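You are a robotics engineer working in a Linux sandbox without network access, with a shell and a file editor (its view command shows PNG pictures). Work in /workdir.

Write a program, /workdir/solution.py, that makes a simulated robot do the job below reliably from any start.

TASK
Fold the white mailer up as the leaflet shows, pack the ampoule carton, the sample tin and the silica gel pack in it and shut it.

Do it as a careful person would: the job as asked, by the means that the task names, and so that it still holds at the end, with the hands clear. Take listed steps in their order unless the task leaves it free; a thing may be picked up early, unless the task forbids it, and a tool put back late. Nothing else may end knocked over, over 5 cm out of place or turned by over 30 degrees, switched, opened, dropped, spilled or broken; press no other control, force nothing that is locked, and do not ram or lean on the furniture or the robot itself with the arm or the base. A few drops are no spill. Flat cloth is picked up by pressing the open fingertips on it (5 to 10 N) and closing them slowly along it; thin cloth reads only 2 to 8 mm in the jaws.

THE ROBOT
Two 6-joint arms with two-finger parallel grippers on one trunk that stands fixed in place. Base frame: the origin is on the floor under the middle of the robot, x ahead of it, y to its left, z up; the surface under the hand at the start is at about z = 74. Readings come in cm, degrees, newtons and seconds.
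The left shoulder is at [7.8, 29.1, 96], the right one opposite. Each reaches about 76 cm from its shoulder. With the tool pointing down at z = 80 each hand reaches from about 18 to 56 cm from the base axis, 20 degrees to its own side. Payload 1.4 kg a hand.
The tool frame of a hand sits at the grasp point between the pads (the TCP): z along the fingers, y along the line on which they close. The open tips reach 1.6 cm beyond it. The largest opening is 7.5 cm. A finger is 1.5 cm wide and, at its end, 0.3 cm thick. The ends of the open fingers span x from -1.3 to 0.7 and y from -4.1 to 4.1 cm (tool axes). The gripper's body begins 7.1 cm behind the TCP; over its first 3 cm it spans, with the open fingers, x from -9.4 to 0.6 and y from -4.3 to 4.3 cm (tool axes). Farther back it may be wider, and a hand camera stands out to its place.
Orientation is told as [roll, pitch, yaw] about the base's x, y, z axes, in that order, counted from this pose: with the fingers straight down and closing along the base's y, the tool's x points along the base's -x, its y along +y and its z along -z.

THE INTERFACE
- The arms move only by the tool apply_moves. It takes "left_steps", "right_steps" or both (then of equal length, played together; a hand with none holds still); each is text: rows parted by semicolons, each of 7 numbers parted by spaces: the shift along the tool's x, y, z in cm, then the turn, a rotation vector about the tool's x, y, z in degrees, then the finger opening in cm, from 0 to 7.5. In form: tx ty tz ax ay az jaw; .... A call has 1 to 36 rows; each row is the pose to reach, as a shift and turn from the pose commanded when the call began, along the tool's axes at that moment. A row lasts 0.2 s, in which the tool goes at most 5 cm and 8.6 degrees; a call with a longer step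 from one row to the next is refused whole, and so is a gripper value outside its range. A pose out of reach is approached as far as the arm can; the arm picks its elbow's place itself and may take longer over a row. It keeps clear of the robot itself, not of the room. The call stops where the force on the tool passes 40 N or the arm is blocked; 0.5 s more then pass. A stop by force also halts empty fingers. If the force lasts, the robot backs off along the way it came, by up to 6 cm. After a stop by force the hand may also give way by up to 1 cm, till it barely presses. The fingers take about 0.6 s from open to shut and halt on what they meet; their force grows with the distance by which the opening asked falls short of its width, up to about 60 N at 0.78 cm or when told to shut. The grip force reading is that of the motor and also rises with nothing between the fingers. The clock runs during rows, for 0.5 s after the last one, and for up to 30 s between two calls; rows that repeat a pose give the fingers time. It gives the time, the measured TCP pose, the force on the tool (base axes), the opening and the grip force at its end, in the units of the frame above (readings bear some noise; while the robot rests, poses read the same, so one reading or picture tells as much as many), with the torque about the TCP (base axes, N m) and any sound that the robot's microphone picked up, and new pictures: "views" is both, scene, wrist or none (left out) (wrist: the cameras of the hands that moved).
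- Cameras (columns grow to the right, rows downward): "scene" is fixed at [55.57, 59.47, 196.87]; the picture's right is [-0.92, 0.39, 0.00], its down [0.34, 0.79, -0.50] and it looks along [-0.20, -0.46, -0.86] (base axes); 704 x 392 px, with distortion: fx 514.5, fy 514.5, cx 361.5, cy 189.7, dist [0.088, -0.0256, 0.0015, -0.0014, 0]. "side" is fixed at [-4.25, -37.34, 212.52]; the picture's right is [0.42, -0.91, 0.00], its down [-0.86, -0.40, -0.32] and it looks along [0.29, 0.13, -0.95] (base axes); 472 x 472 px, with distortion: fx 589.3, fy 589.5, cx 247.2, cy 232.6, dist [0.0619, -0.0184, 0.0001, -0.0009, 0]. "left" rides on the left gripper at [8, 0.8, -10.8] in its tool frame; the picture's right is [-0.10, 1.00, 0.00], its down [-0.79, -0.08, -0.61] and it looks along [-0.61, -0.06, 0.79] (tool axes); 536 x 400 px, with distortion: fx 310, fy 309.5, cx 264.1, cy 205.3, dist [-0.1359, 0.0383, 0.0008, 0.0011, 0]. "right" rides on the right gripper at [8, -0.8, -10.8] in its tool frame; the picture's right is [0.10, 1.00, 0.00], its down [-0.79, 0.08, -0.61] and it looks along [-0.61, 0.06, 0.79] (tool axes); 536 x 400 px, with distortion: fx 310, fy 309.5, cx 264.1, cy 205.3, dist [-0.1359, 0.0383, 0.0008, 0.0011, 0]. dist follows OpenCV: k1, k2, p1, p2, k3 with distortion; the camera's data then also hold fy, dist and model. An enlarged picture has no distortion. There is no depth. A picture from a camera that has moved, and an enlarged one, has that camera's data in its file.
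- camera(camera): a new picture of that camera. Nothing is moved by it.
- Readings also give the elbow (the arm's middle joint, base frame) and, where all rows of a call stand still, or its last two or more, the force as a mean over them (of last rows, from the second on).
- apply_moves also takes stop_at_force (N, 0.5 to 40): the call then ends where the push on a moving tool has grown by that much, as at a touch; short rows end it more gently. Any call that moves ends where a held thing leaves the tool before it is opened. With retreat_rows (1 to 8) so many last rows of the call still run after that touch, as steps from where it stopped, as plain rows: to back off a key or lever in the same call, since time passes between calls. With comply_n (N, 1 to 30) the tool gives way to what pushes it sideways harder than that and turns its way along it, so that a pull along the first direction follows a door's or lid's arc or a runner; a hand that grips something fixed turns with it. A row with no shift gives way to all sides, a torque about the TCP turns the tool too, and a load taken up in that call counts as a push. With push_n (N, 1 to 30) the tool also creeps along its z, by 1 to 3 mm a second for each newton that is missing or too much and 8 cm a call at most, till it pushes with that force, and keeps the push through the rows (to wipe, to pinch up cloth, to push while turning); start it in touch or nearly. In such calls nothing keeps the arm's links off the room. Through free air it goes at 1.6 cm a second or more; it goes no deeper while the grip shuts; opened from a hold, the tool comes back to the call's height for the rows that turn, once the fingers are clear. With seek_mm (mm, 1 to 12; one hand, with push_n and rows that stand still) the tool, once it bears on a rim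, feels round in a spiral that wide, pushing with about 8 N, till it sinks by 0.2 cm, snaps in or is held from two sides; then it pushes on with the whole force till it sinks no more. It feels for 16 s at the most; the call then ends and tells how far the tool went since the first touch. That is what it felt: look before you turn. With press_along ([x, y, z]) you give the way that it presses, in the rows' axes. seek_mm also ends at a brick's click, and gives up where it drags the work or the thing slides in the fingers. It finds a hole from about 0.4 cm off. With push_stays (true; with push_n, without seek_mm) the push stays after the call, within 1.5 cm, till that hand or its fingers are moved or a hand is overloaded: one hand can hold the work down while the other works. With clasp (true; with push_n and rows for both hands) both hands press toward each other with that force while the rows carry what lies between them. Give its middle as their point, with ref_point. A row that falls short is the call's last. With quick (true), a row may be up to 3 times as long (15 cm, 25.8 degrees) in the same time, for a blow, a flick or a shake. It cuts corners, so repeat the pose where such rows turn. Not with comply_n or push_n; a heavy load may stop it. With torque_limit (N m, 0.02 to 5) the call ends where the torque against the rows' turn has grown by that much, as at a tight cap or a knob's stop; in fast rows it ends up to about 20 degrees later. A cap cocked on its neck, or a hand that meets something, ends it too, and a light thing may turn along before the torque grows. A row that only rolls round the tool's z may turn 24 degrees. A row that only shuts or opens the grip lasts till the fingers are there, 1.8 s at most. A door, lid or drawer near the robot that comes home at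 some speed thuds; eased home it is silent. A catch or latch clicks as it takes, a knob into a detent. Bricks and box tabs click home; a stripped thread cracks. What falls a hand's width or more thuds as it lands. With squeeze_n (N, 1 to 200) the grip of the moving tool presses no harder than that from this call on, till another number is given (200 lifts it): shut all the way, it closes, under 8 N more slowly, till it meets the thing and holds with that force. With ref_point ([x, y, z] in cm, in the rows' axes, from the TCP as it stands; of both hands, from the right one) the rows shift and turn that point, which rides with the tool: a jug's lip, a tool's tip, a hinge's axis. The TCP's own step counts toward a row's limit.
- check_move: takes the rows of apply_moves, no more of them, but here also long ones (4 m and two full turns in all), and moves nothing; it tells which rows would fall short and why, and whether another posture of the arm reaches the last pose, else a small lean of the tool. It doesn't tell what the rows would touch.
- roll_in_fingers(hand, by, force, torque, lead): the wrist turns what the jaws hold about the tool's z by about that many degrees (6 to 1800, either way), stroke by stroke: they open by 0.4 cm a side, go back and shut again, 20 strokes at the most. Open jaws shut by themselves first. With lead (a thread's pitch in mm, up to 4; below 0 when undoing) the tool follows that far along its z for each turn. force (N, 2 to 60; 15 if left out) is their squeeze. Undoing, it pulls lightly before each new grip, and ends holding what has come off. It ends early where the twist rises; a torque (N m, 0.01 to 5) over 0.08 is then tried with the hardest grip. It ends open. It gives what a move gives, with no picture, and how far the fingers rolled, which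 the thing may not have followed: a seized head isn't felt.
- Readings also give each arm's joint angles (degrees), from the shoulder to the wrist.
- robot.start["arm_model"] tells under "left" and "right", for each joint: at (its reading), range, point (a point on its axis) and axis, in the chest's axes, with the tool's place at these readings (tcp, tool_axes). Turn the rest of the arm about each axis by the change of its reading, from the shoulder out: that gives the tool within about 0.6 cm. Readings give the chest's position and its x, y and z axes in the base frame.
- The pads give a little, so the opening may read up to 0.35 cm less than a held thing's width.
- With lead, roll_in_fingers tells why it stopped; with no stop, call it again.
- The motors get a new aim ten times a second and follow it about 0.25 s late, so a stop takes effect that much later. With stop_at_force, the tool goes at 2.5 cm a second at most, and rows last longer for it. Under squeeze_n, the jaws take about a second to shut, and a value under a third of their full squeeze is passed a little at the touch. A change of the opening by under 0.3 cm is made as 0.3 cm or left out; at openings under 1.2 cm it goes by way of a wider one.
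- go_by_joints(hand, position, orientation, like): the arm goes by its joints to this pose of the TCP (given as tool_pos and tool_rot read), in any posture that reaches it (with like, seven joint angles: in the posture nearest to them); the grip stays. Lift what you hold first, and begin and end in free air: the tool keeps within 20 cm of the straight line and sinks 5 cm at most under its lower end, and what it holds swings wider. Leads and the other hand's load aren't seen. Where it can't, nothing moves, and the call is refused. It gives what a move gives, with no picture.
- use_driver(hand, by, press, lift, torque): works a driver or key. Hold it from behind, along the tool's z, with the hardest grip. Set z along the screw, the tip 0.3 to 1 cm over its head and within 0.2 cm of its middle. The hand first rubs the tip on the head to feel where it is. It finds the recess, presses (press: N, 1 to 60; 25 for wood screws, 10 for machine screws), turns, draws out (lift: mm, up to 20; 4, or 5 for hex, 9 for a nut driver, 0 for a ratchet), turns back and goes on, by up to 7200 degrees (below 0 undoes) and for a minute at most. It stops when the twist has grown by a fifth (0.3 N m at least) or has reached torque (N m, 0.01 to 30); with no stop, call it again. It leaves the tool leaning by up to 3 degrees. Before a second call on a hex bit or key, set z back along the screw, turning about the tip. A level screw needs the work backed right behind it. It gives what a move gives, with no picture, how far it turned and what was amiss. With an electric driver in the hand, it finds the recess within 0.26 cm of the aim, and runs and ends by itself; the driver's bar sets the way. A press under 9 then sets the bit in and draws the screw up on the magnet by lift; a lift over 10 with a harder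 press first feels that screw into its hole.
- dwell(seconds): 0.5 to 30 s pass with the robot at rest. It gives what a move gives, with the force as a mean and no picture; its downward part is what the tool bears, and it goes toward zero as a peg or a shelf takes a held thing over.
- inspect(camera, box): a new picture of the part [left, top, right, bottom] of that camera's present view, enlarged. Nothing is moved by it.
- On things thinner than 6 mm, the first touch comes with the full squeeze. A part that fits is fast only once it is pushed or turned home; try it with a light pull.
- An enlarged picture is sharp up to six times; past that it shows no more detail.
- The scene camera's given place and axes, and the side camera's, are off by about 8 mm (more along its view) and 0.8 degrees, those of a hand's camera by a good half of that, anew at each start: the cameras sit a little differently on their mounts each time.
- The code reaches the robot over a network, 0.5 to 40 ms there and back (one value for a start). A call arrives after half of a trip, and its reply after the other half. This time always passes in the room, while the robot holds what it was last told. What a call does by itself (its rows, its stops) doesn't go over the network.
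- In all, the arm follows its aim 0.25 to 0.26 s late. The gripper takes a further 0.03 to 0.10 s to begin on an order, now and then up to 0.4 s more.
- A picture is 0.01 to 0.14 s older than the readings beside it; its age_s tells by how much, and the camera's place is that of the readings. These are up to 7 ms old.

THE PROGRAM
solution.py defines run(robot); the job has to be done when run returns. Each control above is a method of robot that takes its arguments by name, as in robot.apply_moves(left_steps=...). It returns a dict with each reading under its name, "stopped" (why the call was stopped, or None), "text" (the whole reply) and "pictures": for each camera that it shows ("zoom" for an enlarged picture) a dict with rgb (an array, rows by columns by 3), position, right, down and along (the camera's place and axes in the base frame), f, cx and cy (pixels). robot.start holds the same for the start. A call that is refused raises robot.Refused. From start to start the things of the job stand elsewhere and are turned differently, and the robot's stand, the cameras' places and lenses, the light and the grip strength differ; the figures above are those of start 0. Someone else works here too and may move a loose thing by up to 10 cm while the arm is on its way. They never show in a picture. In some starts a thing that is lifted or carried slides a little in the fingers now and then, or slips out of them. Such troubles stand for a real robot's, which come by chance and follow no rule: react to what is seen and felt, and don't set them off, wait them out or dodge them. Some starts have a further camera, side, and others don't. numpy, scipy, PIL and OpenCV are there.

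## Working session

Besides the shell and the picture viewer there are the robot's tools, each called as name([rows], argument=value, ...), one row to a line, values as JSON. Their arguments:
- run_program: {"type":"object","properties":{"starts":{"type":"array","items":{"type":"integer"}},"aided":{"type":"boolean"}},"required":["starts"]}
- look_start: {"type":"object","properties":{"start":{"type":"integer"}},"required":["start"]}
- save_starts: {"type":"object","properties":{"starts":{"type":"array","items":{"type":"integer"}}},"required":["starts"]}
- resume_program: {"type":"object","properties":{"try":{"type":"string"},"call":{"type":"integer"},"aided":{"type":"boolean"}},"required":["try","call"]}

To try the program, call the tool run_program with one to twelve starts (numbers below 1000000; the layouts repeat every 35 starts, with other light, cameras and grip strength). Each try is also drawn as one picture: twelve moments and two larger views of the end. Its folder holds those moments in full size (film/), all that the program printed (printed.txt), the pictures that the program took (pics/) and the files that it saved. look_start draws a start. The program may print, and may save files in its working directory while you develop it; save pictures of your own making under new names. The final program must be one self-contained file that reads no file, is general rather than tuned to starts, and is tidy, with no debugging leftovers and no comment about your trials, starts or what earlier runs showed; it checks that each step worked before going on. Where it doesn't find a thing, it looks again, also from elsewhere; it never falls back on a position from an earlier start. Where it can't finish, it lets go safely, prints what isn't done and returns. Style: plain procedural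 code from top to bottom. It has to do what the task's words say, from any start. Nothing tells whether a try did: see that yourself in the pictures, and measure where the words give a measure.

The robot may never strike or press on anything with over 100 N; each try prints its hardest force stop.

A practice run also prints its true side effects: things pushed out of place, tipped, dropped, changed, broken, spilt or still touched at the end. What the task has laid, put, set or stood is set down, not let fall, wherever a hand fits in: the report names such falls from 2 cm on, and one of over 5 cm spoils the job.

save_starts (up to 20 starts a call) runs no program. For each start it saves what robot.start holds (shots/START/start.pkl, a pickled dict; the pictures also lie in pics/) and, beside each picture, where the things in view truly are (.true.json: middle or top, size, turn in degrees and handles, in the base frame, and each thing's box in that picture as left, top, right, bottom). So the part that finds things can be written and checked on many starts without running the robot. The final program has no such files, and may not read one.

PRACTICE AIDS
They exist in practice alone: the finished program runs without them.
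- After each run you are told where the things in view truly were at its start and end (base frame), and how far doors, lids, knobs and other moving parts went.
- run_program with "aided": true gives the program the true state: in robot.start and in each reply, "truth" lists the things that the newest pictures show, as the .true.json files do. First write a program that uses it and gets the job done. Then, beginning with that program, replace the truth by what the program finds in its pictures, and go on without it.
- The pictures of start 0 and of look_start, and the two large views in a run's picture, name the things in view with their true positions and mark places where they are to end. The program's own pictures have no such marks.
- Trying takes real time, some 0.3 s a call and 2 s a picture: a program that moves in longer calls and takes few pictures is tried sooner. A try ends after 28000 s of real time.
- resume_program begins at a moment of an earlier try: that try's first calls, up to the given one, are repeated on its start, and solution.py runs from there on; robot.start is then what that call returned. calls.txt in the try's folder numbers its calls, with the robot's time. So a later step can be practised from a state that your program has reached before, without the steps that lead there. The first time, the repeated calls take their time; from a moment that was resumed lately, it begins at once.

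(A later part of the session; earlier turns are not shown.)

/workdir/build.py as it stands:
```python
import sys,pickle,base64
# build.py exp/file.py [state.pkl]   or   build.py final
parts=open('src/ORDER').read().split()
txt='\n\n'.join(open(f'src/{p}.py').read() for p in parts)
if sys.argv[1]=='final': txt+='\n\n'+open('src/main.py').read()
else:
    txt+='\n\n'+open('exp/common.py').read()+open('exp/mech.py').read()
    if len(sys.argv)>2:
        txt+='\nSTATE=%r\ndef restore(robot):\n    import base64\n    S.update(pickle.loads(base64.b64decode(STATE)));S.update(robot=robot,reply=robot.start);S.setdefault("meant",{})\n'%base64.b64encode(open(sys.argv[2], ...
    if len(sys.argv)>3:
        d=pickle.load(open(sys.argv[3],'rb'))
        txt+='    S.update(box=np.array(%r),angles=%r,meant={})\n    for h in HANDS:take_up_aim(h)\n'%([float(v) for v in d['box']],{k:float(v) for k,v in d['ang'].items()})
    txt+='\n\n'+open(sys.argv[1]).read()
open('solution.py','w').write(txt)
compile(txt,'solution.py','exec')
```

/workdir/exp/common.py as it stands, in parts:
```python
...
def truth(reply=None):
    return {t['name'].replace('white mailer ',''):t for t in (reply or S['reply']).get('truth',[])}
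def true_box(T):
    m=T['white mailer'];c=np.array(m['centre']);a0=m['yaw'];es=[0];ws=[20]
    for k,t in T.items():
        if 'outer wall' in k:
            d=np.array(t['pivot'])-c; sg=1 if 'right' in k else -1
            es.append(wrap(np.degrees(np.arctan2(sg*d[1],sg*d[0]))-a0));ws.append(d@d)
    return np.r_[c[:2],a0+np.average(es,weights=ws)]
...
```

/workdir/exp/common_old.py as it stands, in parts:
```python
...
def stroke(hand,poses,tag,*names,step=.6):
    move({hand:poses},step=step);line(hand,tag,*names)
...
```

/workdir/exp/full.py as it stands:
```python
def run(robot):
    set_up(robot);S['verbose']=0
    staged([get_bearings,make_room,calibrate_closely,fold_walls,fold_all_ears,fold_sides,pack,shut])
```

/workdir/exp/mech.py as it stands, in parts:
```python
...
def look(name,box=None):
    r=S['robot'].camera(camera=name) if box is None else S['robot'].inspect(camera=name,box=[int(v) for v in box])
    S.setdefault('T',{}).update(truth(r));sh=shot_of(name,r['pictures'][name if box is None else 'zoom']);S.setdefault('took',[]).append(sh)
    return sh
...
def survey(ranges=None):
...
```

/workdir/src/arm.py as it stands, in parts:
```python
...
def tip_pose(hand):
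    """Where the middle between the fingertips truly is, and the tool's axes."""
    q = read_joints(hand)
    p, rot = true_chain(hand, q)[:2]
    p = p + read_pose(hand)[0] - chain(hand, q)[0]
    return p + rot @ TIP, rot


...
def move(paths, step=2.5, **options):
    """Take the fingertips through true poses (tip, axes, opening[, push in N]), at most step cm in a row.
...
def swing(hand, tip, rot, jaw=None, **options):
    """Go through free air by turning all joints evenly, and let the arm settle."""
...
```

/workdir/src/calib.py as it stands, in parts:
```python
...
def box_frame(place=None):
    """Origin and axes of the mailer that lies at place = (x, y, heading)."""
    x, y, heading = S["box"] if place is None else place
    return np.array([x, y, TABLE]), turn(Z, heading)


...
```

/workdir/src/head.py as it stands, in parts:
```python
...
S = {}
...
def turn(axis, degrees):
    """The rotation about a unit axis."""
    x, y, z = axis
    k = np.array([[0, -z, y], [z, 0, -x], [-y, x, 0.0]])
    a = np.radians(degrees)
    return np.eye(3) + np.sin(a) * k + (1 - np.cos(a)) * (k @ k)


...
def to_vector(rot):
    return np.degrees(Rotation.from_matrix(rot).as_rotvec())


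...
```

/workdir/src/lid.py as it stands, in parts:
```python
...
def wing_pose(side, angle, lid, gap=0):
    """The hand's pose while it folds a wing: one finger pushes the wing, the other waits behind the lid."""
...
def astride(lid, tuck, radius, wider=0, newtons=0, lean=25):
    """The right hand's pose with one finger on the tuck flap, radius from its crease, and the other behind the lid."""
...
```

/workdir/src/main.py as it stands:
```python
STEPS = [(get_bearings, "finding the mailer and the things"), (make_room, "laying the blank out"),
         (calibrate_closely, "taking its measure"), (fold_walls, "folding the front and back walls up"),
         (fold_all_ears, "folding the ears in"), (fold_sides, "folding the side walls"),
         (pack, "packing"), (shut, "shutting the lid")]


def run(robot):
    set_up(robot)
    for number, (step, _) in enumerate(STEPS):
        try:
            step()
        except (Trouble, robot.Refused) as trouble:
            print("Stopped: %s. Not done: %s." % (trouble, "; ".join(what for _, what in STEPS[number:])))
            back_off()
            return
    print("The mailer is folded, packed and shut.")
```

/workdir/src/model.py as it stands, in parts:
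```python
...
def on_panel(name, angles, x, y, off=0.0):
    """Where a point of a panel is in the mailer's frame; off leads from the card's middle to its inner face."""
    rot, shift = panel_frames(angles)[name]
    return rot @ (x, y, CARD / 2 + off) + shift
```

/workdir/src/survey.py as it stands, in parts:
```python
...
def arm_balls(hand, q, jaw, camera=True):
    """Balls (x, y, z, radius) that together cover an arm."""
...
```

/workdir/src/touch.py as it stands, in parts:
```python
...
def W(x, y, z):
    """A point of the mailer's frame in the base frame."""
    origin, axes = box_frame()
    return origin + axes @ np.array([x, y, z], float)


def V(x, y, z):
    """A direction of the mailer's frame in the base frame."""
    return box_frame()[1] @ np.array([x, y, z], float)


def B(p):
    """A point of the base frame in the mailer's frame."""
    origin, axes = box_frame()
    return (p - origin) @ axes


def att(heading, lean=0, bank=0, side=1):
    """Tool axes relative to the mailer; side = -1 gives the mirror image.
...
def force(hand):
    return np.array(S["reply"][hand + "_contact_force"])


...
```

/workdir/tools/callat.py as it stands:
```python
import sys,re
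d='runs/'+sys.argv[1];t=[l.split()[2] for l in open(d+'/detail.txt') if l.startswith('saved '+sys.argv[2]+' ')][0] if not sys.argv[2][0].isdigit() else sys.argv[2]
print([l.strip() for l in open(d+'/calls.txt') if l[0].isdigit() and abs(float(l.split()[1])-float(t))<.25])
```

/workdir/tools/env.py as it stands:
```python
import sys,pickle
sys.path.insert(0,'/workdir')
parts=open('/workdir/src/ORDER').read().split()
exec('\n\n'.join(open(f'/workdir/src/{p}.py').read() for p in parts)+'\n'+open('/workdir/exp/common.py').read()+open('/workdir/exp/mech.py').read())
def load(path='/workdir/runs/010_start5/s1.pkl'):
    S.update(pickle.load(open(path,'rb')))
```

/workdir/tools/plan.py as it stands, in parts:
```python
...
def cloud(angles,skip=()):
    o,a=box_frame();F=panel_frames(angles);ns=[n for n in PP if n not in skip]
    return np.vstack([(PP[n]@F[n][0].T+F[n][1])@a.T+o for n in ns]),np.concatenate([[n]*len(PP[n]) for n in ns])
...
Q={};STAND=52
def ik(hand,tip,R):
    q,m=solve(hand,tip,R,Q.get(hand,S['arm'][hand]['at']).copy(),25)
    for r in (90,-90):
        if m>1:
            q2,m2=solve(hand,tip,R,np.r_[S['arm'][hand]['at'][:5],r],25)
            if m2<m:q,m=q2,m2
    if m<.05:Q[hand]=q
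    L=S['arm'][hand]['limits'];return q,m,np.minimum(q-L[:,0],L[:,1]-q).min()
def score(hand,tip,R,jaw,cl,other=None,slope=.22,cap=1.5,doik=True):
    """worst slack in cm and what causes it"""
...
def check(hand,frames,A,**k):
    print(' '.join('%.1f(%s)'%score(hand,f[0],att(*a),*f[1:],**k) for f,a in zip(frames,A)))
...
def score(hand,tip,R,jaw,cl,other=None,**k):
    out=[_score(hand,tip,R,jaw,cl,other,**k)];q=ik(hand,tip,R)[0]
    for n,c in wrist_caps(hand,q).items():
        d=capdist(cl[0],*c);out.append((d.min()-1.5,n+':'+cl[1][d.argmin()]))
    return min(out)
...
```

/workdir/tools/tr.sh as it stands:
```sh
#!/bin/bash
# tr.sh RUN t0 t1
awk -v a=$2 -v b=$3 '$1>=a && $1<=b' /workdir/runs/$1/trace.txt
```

```bash
cd /workdir; tools/tr.sh 103_start105 822 872 | sed -E 's/ (fe|be|O|I|T)[LR]-?[0-9]+//g; s/\/[a-z_]+:[0-9]+//' | cut -c1-170; echo; tools/tr.sh 103_start105 365 480 | grep -i "fold_ear:15[78][09]\|TROU" | sed -E 's/\/[a-z_]+:[0-9]+//' | cut -c1-150 | head -8
```

```text
823 shut_lid:1910 L(-4.9,5.7,11.5|-0,-0,1|0.6) R(20.0,-4.2,12.8|-0,0,1|3.0) d 0.4,-0.0,-0.9  B91 WL172 
828 swing:346 L(-5.2,5.5,11.5|-0,1,1|0.6) R(18.4,8.7,13.0|-1,-1,0|0.0) d 0.1,-0.1,-0.2  B91 WL172 
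830 fold_wing:1858 L(-5.2,5.5,11.5|-1,1,0|0.6) R(12.5,8.8,11.1|1,2,-1|0.0) d 0.1,-0.2,-0.7  B91 WL172 
833 fold_wing:1859 L(-5.2,5.2,11.5|-3,0,1|0.6) R(8.9,5.1,11.2|4,2,-0|5.7) d -0.1,-0.8,-3.2  WL172 WR78 
835 fold_wing:1860 L(-5.3,5.5,11.5|-2,1,-1|0.6) R(5.1,5.4,11.3|1,-3,-0|1.8) d 0.1,-0.2,0.5  WL172 WR163 
836 set_jaw:638 L(-5.3,5.5,11.5|-3,1,-1|0.6) R(5.0,5.5,11.3|2,1,-0|0.7) d 0.1,-0.2,0.5  WL172 WR172 
838 set_jaw:638 L(-5.3,5.5,11.5|-0,0,1|0.6) R(5.0,5.4,11.3|2,-3,0|2.0) d 0.2,-0.1,0.4  B91 WL172 WR162 
840 leave_wing:1869 L(-5.3,5.5,11.5|-0,-1,-0|0.6) R(8.9,5.1,11.4|-1,-2,2|5.6) d 0.2,-0.2,1.0  WL172 WR92 
841 shift:633 L(-5.2,5.5,11.5|-2,1,-0|0.6) R(15.8,5.1,14.3|0,-0,-1|5.6) d 0.2,-0.2,0.5  B91 WL172 WR91 
847 swing:346 L(-5.3,5.7,11.5|-1,0,1|0.6) R(11.0,7.8,21.3|0,2,-0|0.0) d 0.1,-0.1,-0.5  B91 F90 WL172 WR91 
849 fold_tuck:1892 L(-5.3,5.7,11.5|-0,-0,-1|0.6) R(1.0,7.7,22.6|1,-2,-1|0.0) d 0.1,-0.1,-0.5  B91 F90 WL172 WR91 
855 fold_tuck:1894 L(-5.2,5.1,11.4|-1,-3,0|0.7) R(0.9,6.7,17.1|2,5,6|5.6) d -0.0,-0.5,-4.8  B91 F90 WL172 l8 WR91 t15 
857 fold_tuck:1895 L(-5.2,5.1,11.4|-2,-3,-0|0.7) R(0.8,5.8,16.4|2,2,3|3.6) d -0.0,-0.5,-4.7  B91 WL172 l9 WR91 t16 
859 set_jaw:638 L(-5.5,5.7,11.4|1,-2,1|2.0) R(0.8,5.7,16.2|1,0,1|3.6) d -0.1,0.1,-10.7  B91 WL158 l12 WR91 t7 
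861 leave_wing:1869 L(-8.9,5.0,11.4|1,-1,1|5.6) R(0.9,5.3,16.1|0,0,1|3.7) d 0.3,-0.3,-13.2  B91 WL104 l13 WR91 t6 
862 shift:633 L(-15.8,5.0,14.9|2,-2,1|5.6) R(0.9,5.3,16.1|1,0,2|3.7) d 0.3,-0.3,-13.2  B91 WL103 l13 WR91 t6 
864 swing:346 L(-19.9,6.0,12.2|1,-0,-0|0.0) R(0.9,5.2,16.1|0,1,1|3.7) d 0.3,-0.3,-13.2  B91 WL103 l13 WR91 t6 
867 swing:346 L(-13.1,8.9,5.8|1,-3,1|0.0) R(0.9,5.2,16.1|1,-0,2|3.7) d 0.2,-0.3,-13.3  B91 WL103 l13 WR91 t6 
869 shut_lid:1925 L(-3.4,7.9,3.4|0,-3,0|0.0) R(-0.3,5.5,16.1|1,1,0|3.7) d 0.2,-0.2,-1.9  B91 F90 WL103 l13 WR91 t6 
871 shut_lid:1926 L(-3.4,6.6,3.4|-0,4,-2|0.0) R(-0.3,5.4,16.1|1,0,1|3.7) d 0.1,-0.4,-0.6  B91 F90 WL103 l12 WR91 t6 

374 fold_ear:1579 L(-10.6,11.5,2.1|0,-4,1|0.0) R(5.6,1.9,0.2|1,-1,19|0.0) d 0.1,-0.0,0.2  B82 F88 beL-30 WL27 beR-39 feR-36 
380 fold_ear:1580 L(-5.7,3.7,3.1|-0,-1,2|0.0) R(5.6,1.9,0.2|1,-2,19|0.0) d 0.1,-0.0,0.2  B82 F88 beL-30 feL-36 WL27 beR-39 feR-36 
392 fold_ear:1579 L(-11.2,-10.2,3.5|0,-2,1|0.0) R(5.6,1.9,0.2|2,-3,19|0.0) d 0.1,-0.0,0.2  B82 F88 feL-36 beR-39 feR-36 
399 fold_ear:1580 L(-5.9,-2.5,2.5|-0,-2,2|0.0) R(5.6,1.9,0.2|1,-2,20|0.0) d 0.1,-0.0,0.2  B82 F84 beL-30 feL134 beR-39 feR-36 
435 fold_ear:1579 L(-11.5,11.0,1.9|-1,4,-0|0.0) R(5.4,1.5,0.2|2,-1,17|0.0) d 0.1,0.0,-0.1  B82 F81 beL-30 WL27 beR-39 feR-36 
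440 fold_ear:1580 L(-6.0,3.5,2.9|-1,-3,1|0.0) R(5.4,1.5,0.2|-0,1,16|0.0) d 0.1,0.0,-0.1  B81 F81 beL138 feL77 WL27 beR-39 feR-36 
474 fold_ear:1579 L(-4.8,-0.3,0.2|1,-0,16|0.0) R(10.3,11.2,2.7|0,1,-2|0.0) d 0.2,0.0,-0.1  B81 F81 beL79 feL77 l-33 beR-38 
```

```bash
cd /workdir; python3 tools/callat.py 103_start105 842.5; grep -n " 84[0-9]\." runs/103_start105/calls.txt | head -8; grep "^5[0-2] " runs/103_start105/detail.txt | cut -c1-120
cat > exp/r2.py <<'E'
def follow(hand, path, step):
    lead = np.zeros(3)
    for tip, rot, jaw, push in path:
        for _ in range(3):
            move({hand: [(tip + lead, rot, jaw, push)]}, step=step)
            lag = (tip - tip_pose(hand)[0]) * (1, 1, 0)
            T=truth();e=true_box(T)+S['boxoff']-S['box']
            print(B(tip).round(1),'R',B(tip_pose('right')[0]).round(1),(force('right')@box_frame()[1]).round(),'L',B(tip_pose('left')[0]).round(1)[1],(to_vector(tip_pose('left')[1]@L0.T)@box_frame()[1]).round(),round(e[2]),[round(T[k]['now']) for k in('back wall','lid','tuck flap') if k in T],round(lead@V(0,1,0),1))
            lead = np.clip(lead + 0.8 * lag, -3, 3)
            if np.linalg.norm(lag) < 0.5:
                break
def run(robot):
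    global L0
    restore(robot);S['jaw']['left']=0;L0=tip_pose('left')[1]
    def at(tuck, newtons, wider=0):
        return astride(0.9 * newtons * np.cos(np.radians(tuck)), tuck, 4.4, wider, newtons, np.interp(tuck, [30, 110], [45, 25]))
    p, rot = at(0, 0)[:2]
    swing("right", p + V(10, 1.5, -1), rot, 0)
    move({"right": [(p + V(6, 1.5, 1), rot, 0), (p + V(0, 1.5, 0), rot, 0)]}, step=1.5)
    look('scene',[300,60,460,200]);look('right');look('left');robot.camera(camera='scene')
    knots = ((0, 0), (12, 6), (30, 8), (45, 8), (60, 8), (75, 8, 1), (90, 8, 1.5), (102, 7, 1.5), (112, 6, 1.2))
    follow('right',[at(*k) for k in knots]+[astride(0, tuck, 4.2) for tuck in (118, 126)],0.6)
    survey({"tuck": (20, 121, 135)})
E
python3 build.py exp/r2.py runs/103_start105/pack.pkl runs/103_start105/snap51.pkl
```

```text
[]
536:536 840.9 s apply_moves
537:537 841.0 s camera
538:538 841.0 s camera
539:539 841.0 s inspect
540:540 847.3 s apply_moves
541:541 849.4 s apply_moves
50 shut_lid/shut t823 [ 35.2  -1.  -92.6] 321/375   [0.07 0.08 0.27] {'WL': 172, 'TL': 83, 'beL': 90, 'IL': 97, 'OL': 90
51 shut_lid/shut t841 [ 35.1  -1.2 -91.6] 320/373 WR90  [0.07 0.09 0.29] {'WL': 172, 'TL': 83, 'WR': 91, 'beL': 90, 'IL'
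52 shut_lid/shut t857 [ 34.4  -1.  -95.7] 140/259 t123 t123(true 16) l-1(true 9)  [0.1  0.1  0.41] {'WL': 172, 't': 16, 
```

resume_program(try="103_start105", call=539, aided=true)

```text
start 105: the program ran to its end; ended at 866 s after 26 calls; force stops 2, the hardest at 40 N; side effects: sp box lid is still touched; sp box left dust is still touched; sp box flap is still touched; picture: runs/106_start105/film.png
truly, at the start (base frame, cm): white mailer middle [37.6, 0.4, 74.1], turned -152.0 degrees; ampoule carton middle [34.7, 27.9, 74.8], turned -133.0 degrees; white mailer inside top [37.8, 0.0, 74.3], turned -152.0 degrees; sample tin middle [55.9, 26.4, 74.8], turned 60.0 degrees; silica gel pack middle [29.2, -33.9, 74.8], turned 155.0 degrees; white mailer right back ear middle [31.5, -13.0, 74.1], turned to 0.0 degrees (shut 90.0, open 0.0); white mailer right outer wall middle [26.5, -5.5, 74.1], turned to -0.0 degrees (shut 90.0, open 0.0); white mailer back wall middle [41.9, -7.7, 74.1], turned to -0.0 degrees (shut 90.0, open 0.0); white mailer right wall top middle [23.3, -7.1, 74.1], turned to -0.0 degrees (shut 90.0, open 0.0); white mailer right lid wing middle [36.7, -20.7, 74.1], turned to 0.0 degrees (shut 90.0, open 0.0); white mailer right inner wall middle [20.2, -8.8, 74.1], turned to -0.0 degrees (shut 90.0, open 0.0); white mailer lid middle [46.1, -15.7, 74.1], turned to -0.0 degrees (shut 90.0, open 0.0); white mailer right front ear middle [23.2, 3.0, 74.1], turned to -0.0 degrees (shut 90.0, open 0.0); white mailer front wall middle [33.4, 8.5, 74.1], turned to 0.0 degrees (shut 90.0, open 0.0); white mailer left front ear middle [43.7, 13.8, 74.1], turned to -0.0 degrees (shut 90.0, open 0.0); white mailer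 left back ear middle [52.1, -2.2, 74.1], turned to 0.0 degrees (shut 90.0, open 0.0)
truly, at the end (base frame, cm): white mailer middle [35.3, -0.5, 74.1], turned -98.0 degrees; ampoule carton middle [34.7, -1.2, 75.1], turned 173.0 degrees; white mailer inside top [35.7, -0.6, 74.3], turned -98.0 degrees; sample tin middle [36.0, 3.8, 75.1], turned -39.0 degrees; silica gel pack middle [34.5, -5.3, 75.1], turned 172.0 degrees; white mailer left lid wing middle [40.1, 4.6, 86.2], turned to 172.0 degrees (shut 90.0, open 0.0); white mailer tuck flap middle [36.8, -0.8, 94.3], turned to 12.1 degrees (shut 90.0, open 0.0); white mailer lid middle [39.6, -1.2, 86.2], turned to 13.8 degrees (shut 90.0, open 0.0); white mailer left wall top middle [36.6, 8.4, 80.7], turned to 82.6 degrees (shut 90.0, open 0.0); white mailer left back ear middle [39.8, 7.9, 77.2], turned to 89.5 degrees (shut 90.0, open 0.0); white mailer left inner wall middle [36.6, 8.0, 77.5], turned to 96.7 degrees (shut 90.0, open 0.0); white mailer right lid wing middle [36.1, -8.9, 85.6], turned to 91.1 degrees (shut 90.0, open 0.0); white mailer left outer wall middle [36.7, 8.7, 77.4], turned to 89.6 degrees (shut 90.0, open 0.0); white mailer back wall middle [41.1, -1.4, 77.4], turned to 91.0 degrees (shut 90.0, open 0.0); white mailer left front ear middle [33.4, 8.8, 77.3], turned to 89.5 degrees (shut 90.0, open 0.0); white mailer right wall top middle [34.0, -9.5, 80.7], turned to 79.9 degrees (shut 90.0, open 0.0)
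truly, parts that move: white mailer right back ear turns from 90 (shut) to 0 (open) degrees: 0 at the start, -75.6 to 149.4 on the way, 89.5 at the end; white mailer right outer wall turns from 90 (shut) to 0 (open) degrees: -0 at the start, -0 to 91.7 on the way, 89.7 at the end; white mailer back wall turns from 90 (shut) to 0 (open) degrees: -0 at the start, -0.4 to 160.6 on the way, 91 at the end; white mailer right wall top turns from 90 (shut) to 0 (open) degrees: -0 at the start, -0 to 97.8 on the way, 79.9 at the end; white mailer right lid wing turns from 90 (shut) to 0 (open) degrees: 0 at the start, 0 to 172 on the way, 91.1 at the end; white mailer right inner wall turns from 90 (shut) to 0 (open) degrees: -0 at the start, -0 to 110 on the way, 99.4 at the end; white mailer lid turns from 90 (shut) to 0 (open) degrees: -0 at the start, -71.8 to 13.9 on the way, 13.8 at the end; white mailer right front ear turns from 90 (shut) to 0 (open) degrees: -0 at the start, -75.5 to 155.1 on the way, 89.5 at the end
[ 1.   6.3 22.5] R [ 1.   6.3 22.4] [0. 3. 1.] L 5.7 [-0.  0.  0.] 0 [91, 0, 0] 0.0
[ 1.   4.5 22.4] R [ 1.   4.1 22.2] [1. 6. 3.] L 5.5 [ 1.  0. -1.] -2 [91, 5, 9] 0.1
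[ 1.   3.7 21.9] R [ 1.   3.7 21.7] [2. 5. 5.] L 5.3 [ 2.  0. -2.] -4 [91, 7, 14] 0.4
[ 1.   3.5 21.3] R [ 0.9  3.9 21.3] [1. 4. 4.] L 5.2 [ 2.  0. -2.] -4 [91, 8, 14] 0.4
[ 1.   3.4 20.6] R [ 0.9  4.2 20.7] [1. 3. 5.] L 5.2 [ 2.  0. -2.] -4 [91, 9, 13] 0.0
[ 1.   3.4 20.6] R [ 0.9  4.1 20.7] [0. 7. 8.] L 5.1 [ 2.  0. -2.] -4 [91, 10, 13] -0.6
[ 1.   3.4 20.6] R [ 0.9  3.8 20.7] [-1.  7.  3.] L 5.1 [ 3.  0. -3.] -5 [91, 11, 13] -1.1
[ 1.   4.  19.6] R [ 0.9  4.3 20.1] [1. 4. 9.] L 4.9 [ 3.  0. -3.] -6 [91, 12, 13] -1.4
[ 1.   4.5 18.5] R [ 0.9  5.3 19. ] [1. 4. 7.] L 4.9 [ 3.  0. -3.] -5 [91, 12, 11] -1.7
[ 1.   4.5 18.5] R [ 0.9  5.1 19. ] [-1.  8.  8.] L 4.9 [ 3.  0. -3.] -6 [91, 12, 12] -2.3
[ 1.   4.5 18.5] R [ 0.9  5.  19. ] [-1.  9.  7.] L 4.9 [ 3.  0. -3.] -6 [91, 13, 12] -2.8
[ 1.   4.8 17.7] R [ 0.9  5.1 18.6] [ 1.  4. 10.] L 4.9 [ 3.  0. -3.] -6 [91, 13, 12] -3.0
[ 1.   4.8 16.9] R [ 1.3  5.2 17.5] [1. 5. 4.] L 4.9 [ 3.  0. -3.] -6 [91, 13, 13] -3.0
[ 1.   4.  16.4] R [ 1.2  4.3 17.3] [3. 9. 8.] L 4.8 [ 3.  0. -4.] -7 [91, 14, 12] -3.0
[ 1.   4.2 15.9] R [ 1.1  4.2 17. ] [ 3.  7. 11.] L 4.8 [ 3.  0. -3.] -7 [91, 14, 12] -3.0
47 run/<module> t866 [ 34.6  -0.7 -98.2] 122/253 t115 t115(true 12) l0(true 14)
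```

```bash
cd /workdir
cat > tmp/s2.py <<'E'
exec(open('/workdir/tools/plan.py').read())
def ev(lean,x,box):
    S['box']=np.array(box);out=[];other=wing_pose(-1,162,-1)[:2]+(0,);Q['right']=np.array([40,40,80,40,90,30.])
    for t in (0,30,60,80,95,110):
        A={'back':90,'lid':0,'front':90,'wing L':172,'wing R':92,'tuck':t}
        for s in 'LR':A.update({'wall '+s:90,'top '+s:82,'inner '+s:97,'front ear '+s:90,'back ear '+s:90})
        R=turn(V(1,0,0),t)@att(180,lean);p=W(*on_panel('tuck',A,x,25.2))
        s=score('right',p,R,.25,cloud(A,skip=('tuck',)),other,doik=False);q,m,_=ik('right',p,R);b=arm_balls('right',q,0);b=b[np.linalg.norm(b[:,:3]-p,axis=1)<32]
        out.append('%.1f(%s) %d,%d,%d s%.0f'%(*s,q[3],q[4],q[5],np.maximum(b[:,0]-b[:,3]-14.8,b[:,2]-b[:,3]-85).min()))
    return ' | '.join(out)
for lean,x in ((25,1),(35,1),(45,0),(55,-1)):
    for box in ((35,0,-92.),(35,3,-92.)):print(lean,x,box[:2],ev(lean,x,box))
E
python3 tmp/s2.py
```

```text
25 1 (35, 0) 3.0(free) 60,70,-49 s21 | 3.0(free) 21,92,-50 s15 | 3.0(free) -25,115,-62 s10 | -4.2(shelf) -70,125,-79 s6 | -6.6(shelf) -86,128,-88 s4 | -6.6(shelf) -86,131,-93 s3
25 1 (35, 3) 3.0(free) 61,71,-46 s21 | 3.0(free) 22,94,-47 s15 | 3.0(free) -23,118,-60 s10 | -4.2(shelf) -66,127,-78 s6 | -6.6(shelf) -86,130,-90 s3 | -6.6(shelf) -86,133,-95 s2
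35 1 (35, 0) 2.8(f-1:lid) 49,61,-50 s21 | 2.6(f-1:lid) 11,82,-53 s15 | 2.1(body:wing R) -34,102,-65 s10 | -2.0(shelf) -77,110,-81 s6 | -5.5(shelf) -86,113,-89 s4 | -5.6(shelf) -86,115,-96 s4
35 1 (35, 3) 2.8(f-1:lid) 48,62,-46 s21 | 2.6(f-1:lid) 11,84,-50 s15 | 2.1(body:wing R) -33,105,-64 s10 | -2.0(shelf) -73,113,-80 s6 | -5.5(shelf) -86,116,-90 s4 | -5.6(shelf) -86,118,-97 s3
45 0 (35, 0) 3.0(free) 37,53,-48 s21 | 3.0(free) 1,71,-54 s15 | 1.7(body:wing R) -42,89,-68 s10 | -4.3(shelf) -81,96,-82 s6 | -3.6(shelf) -86,98,-91 s5 | -3.7(shelf) -86,97,-101 s4
45 0 (35, 3) 3.0(free) 35,54,-44 s21 | 3.0(free) 0,74,-51 s15 | 1.7(body:wing R) -41,92,-66 s10 | -4.3(shelf) -77,99,-81 s6 | -3.6(shelf) -86,102,-91 s4 | -3.7(shelf) -86,101,-101 s3
55 -1 (35, 0) 2.7(cam:lid) 22,44,-44 s21 | 2.4(cam:wing R) -10,60,-53 s15 | 0.9(body:wing R) -50,75,-69 s10 | -1.6(shelf) -84,80,-82 s5 | -1.0(body:wing R) -86,81,-94 s5 | -2.1(body:wing R) -86,77,-106 s4
55 -1 (35, 3) 2.7(cam:lid) 20,47,-40 s21 | 2.4(cam:wing R) -11,64,-51 s15 | 0.9(body:wing R) -49,79,-67 s10 | -1.6(shelf) -80,85,-82 s5 | -1.0(body:wing R) -86,85,-93 s4 | -2.1(body:wing R) -86,83,-105 s3
```

```bash
cd /workdir && wc -l src/*.py exp/common.py exp/mech.py exp/full.py
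```

```text
   233 src/arm.py
   308 src/arrange.py
   122 src/calib.py
   300 src/fold.py
    50 src/head.py
   137 src/lid.py
    16 src/main.py
    59 src/model.py
    50 src/pack.py
    49 src/steps.py
   262 src/survey.py
   154 src/table.py
   165 src/touch.py
    80 src/vision.py
    48 exp/common.py
    63 exp/mech.py
     3 exp/full.py
  2099 total
```

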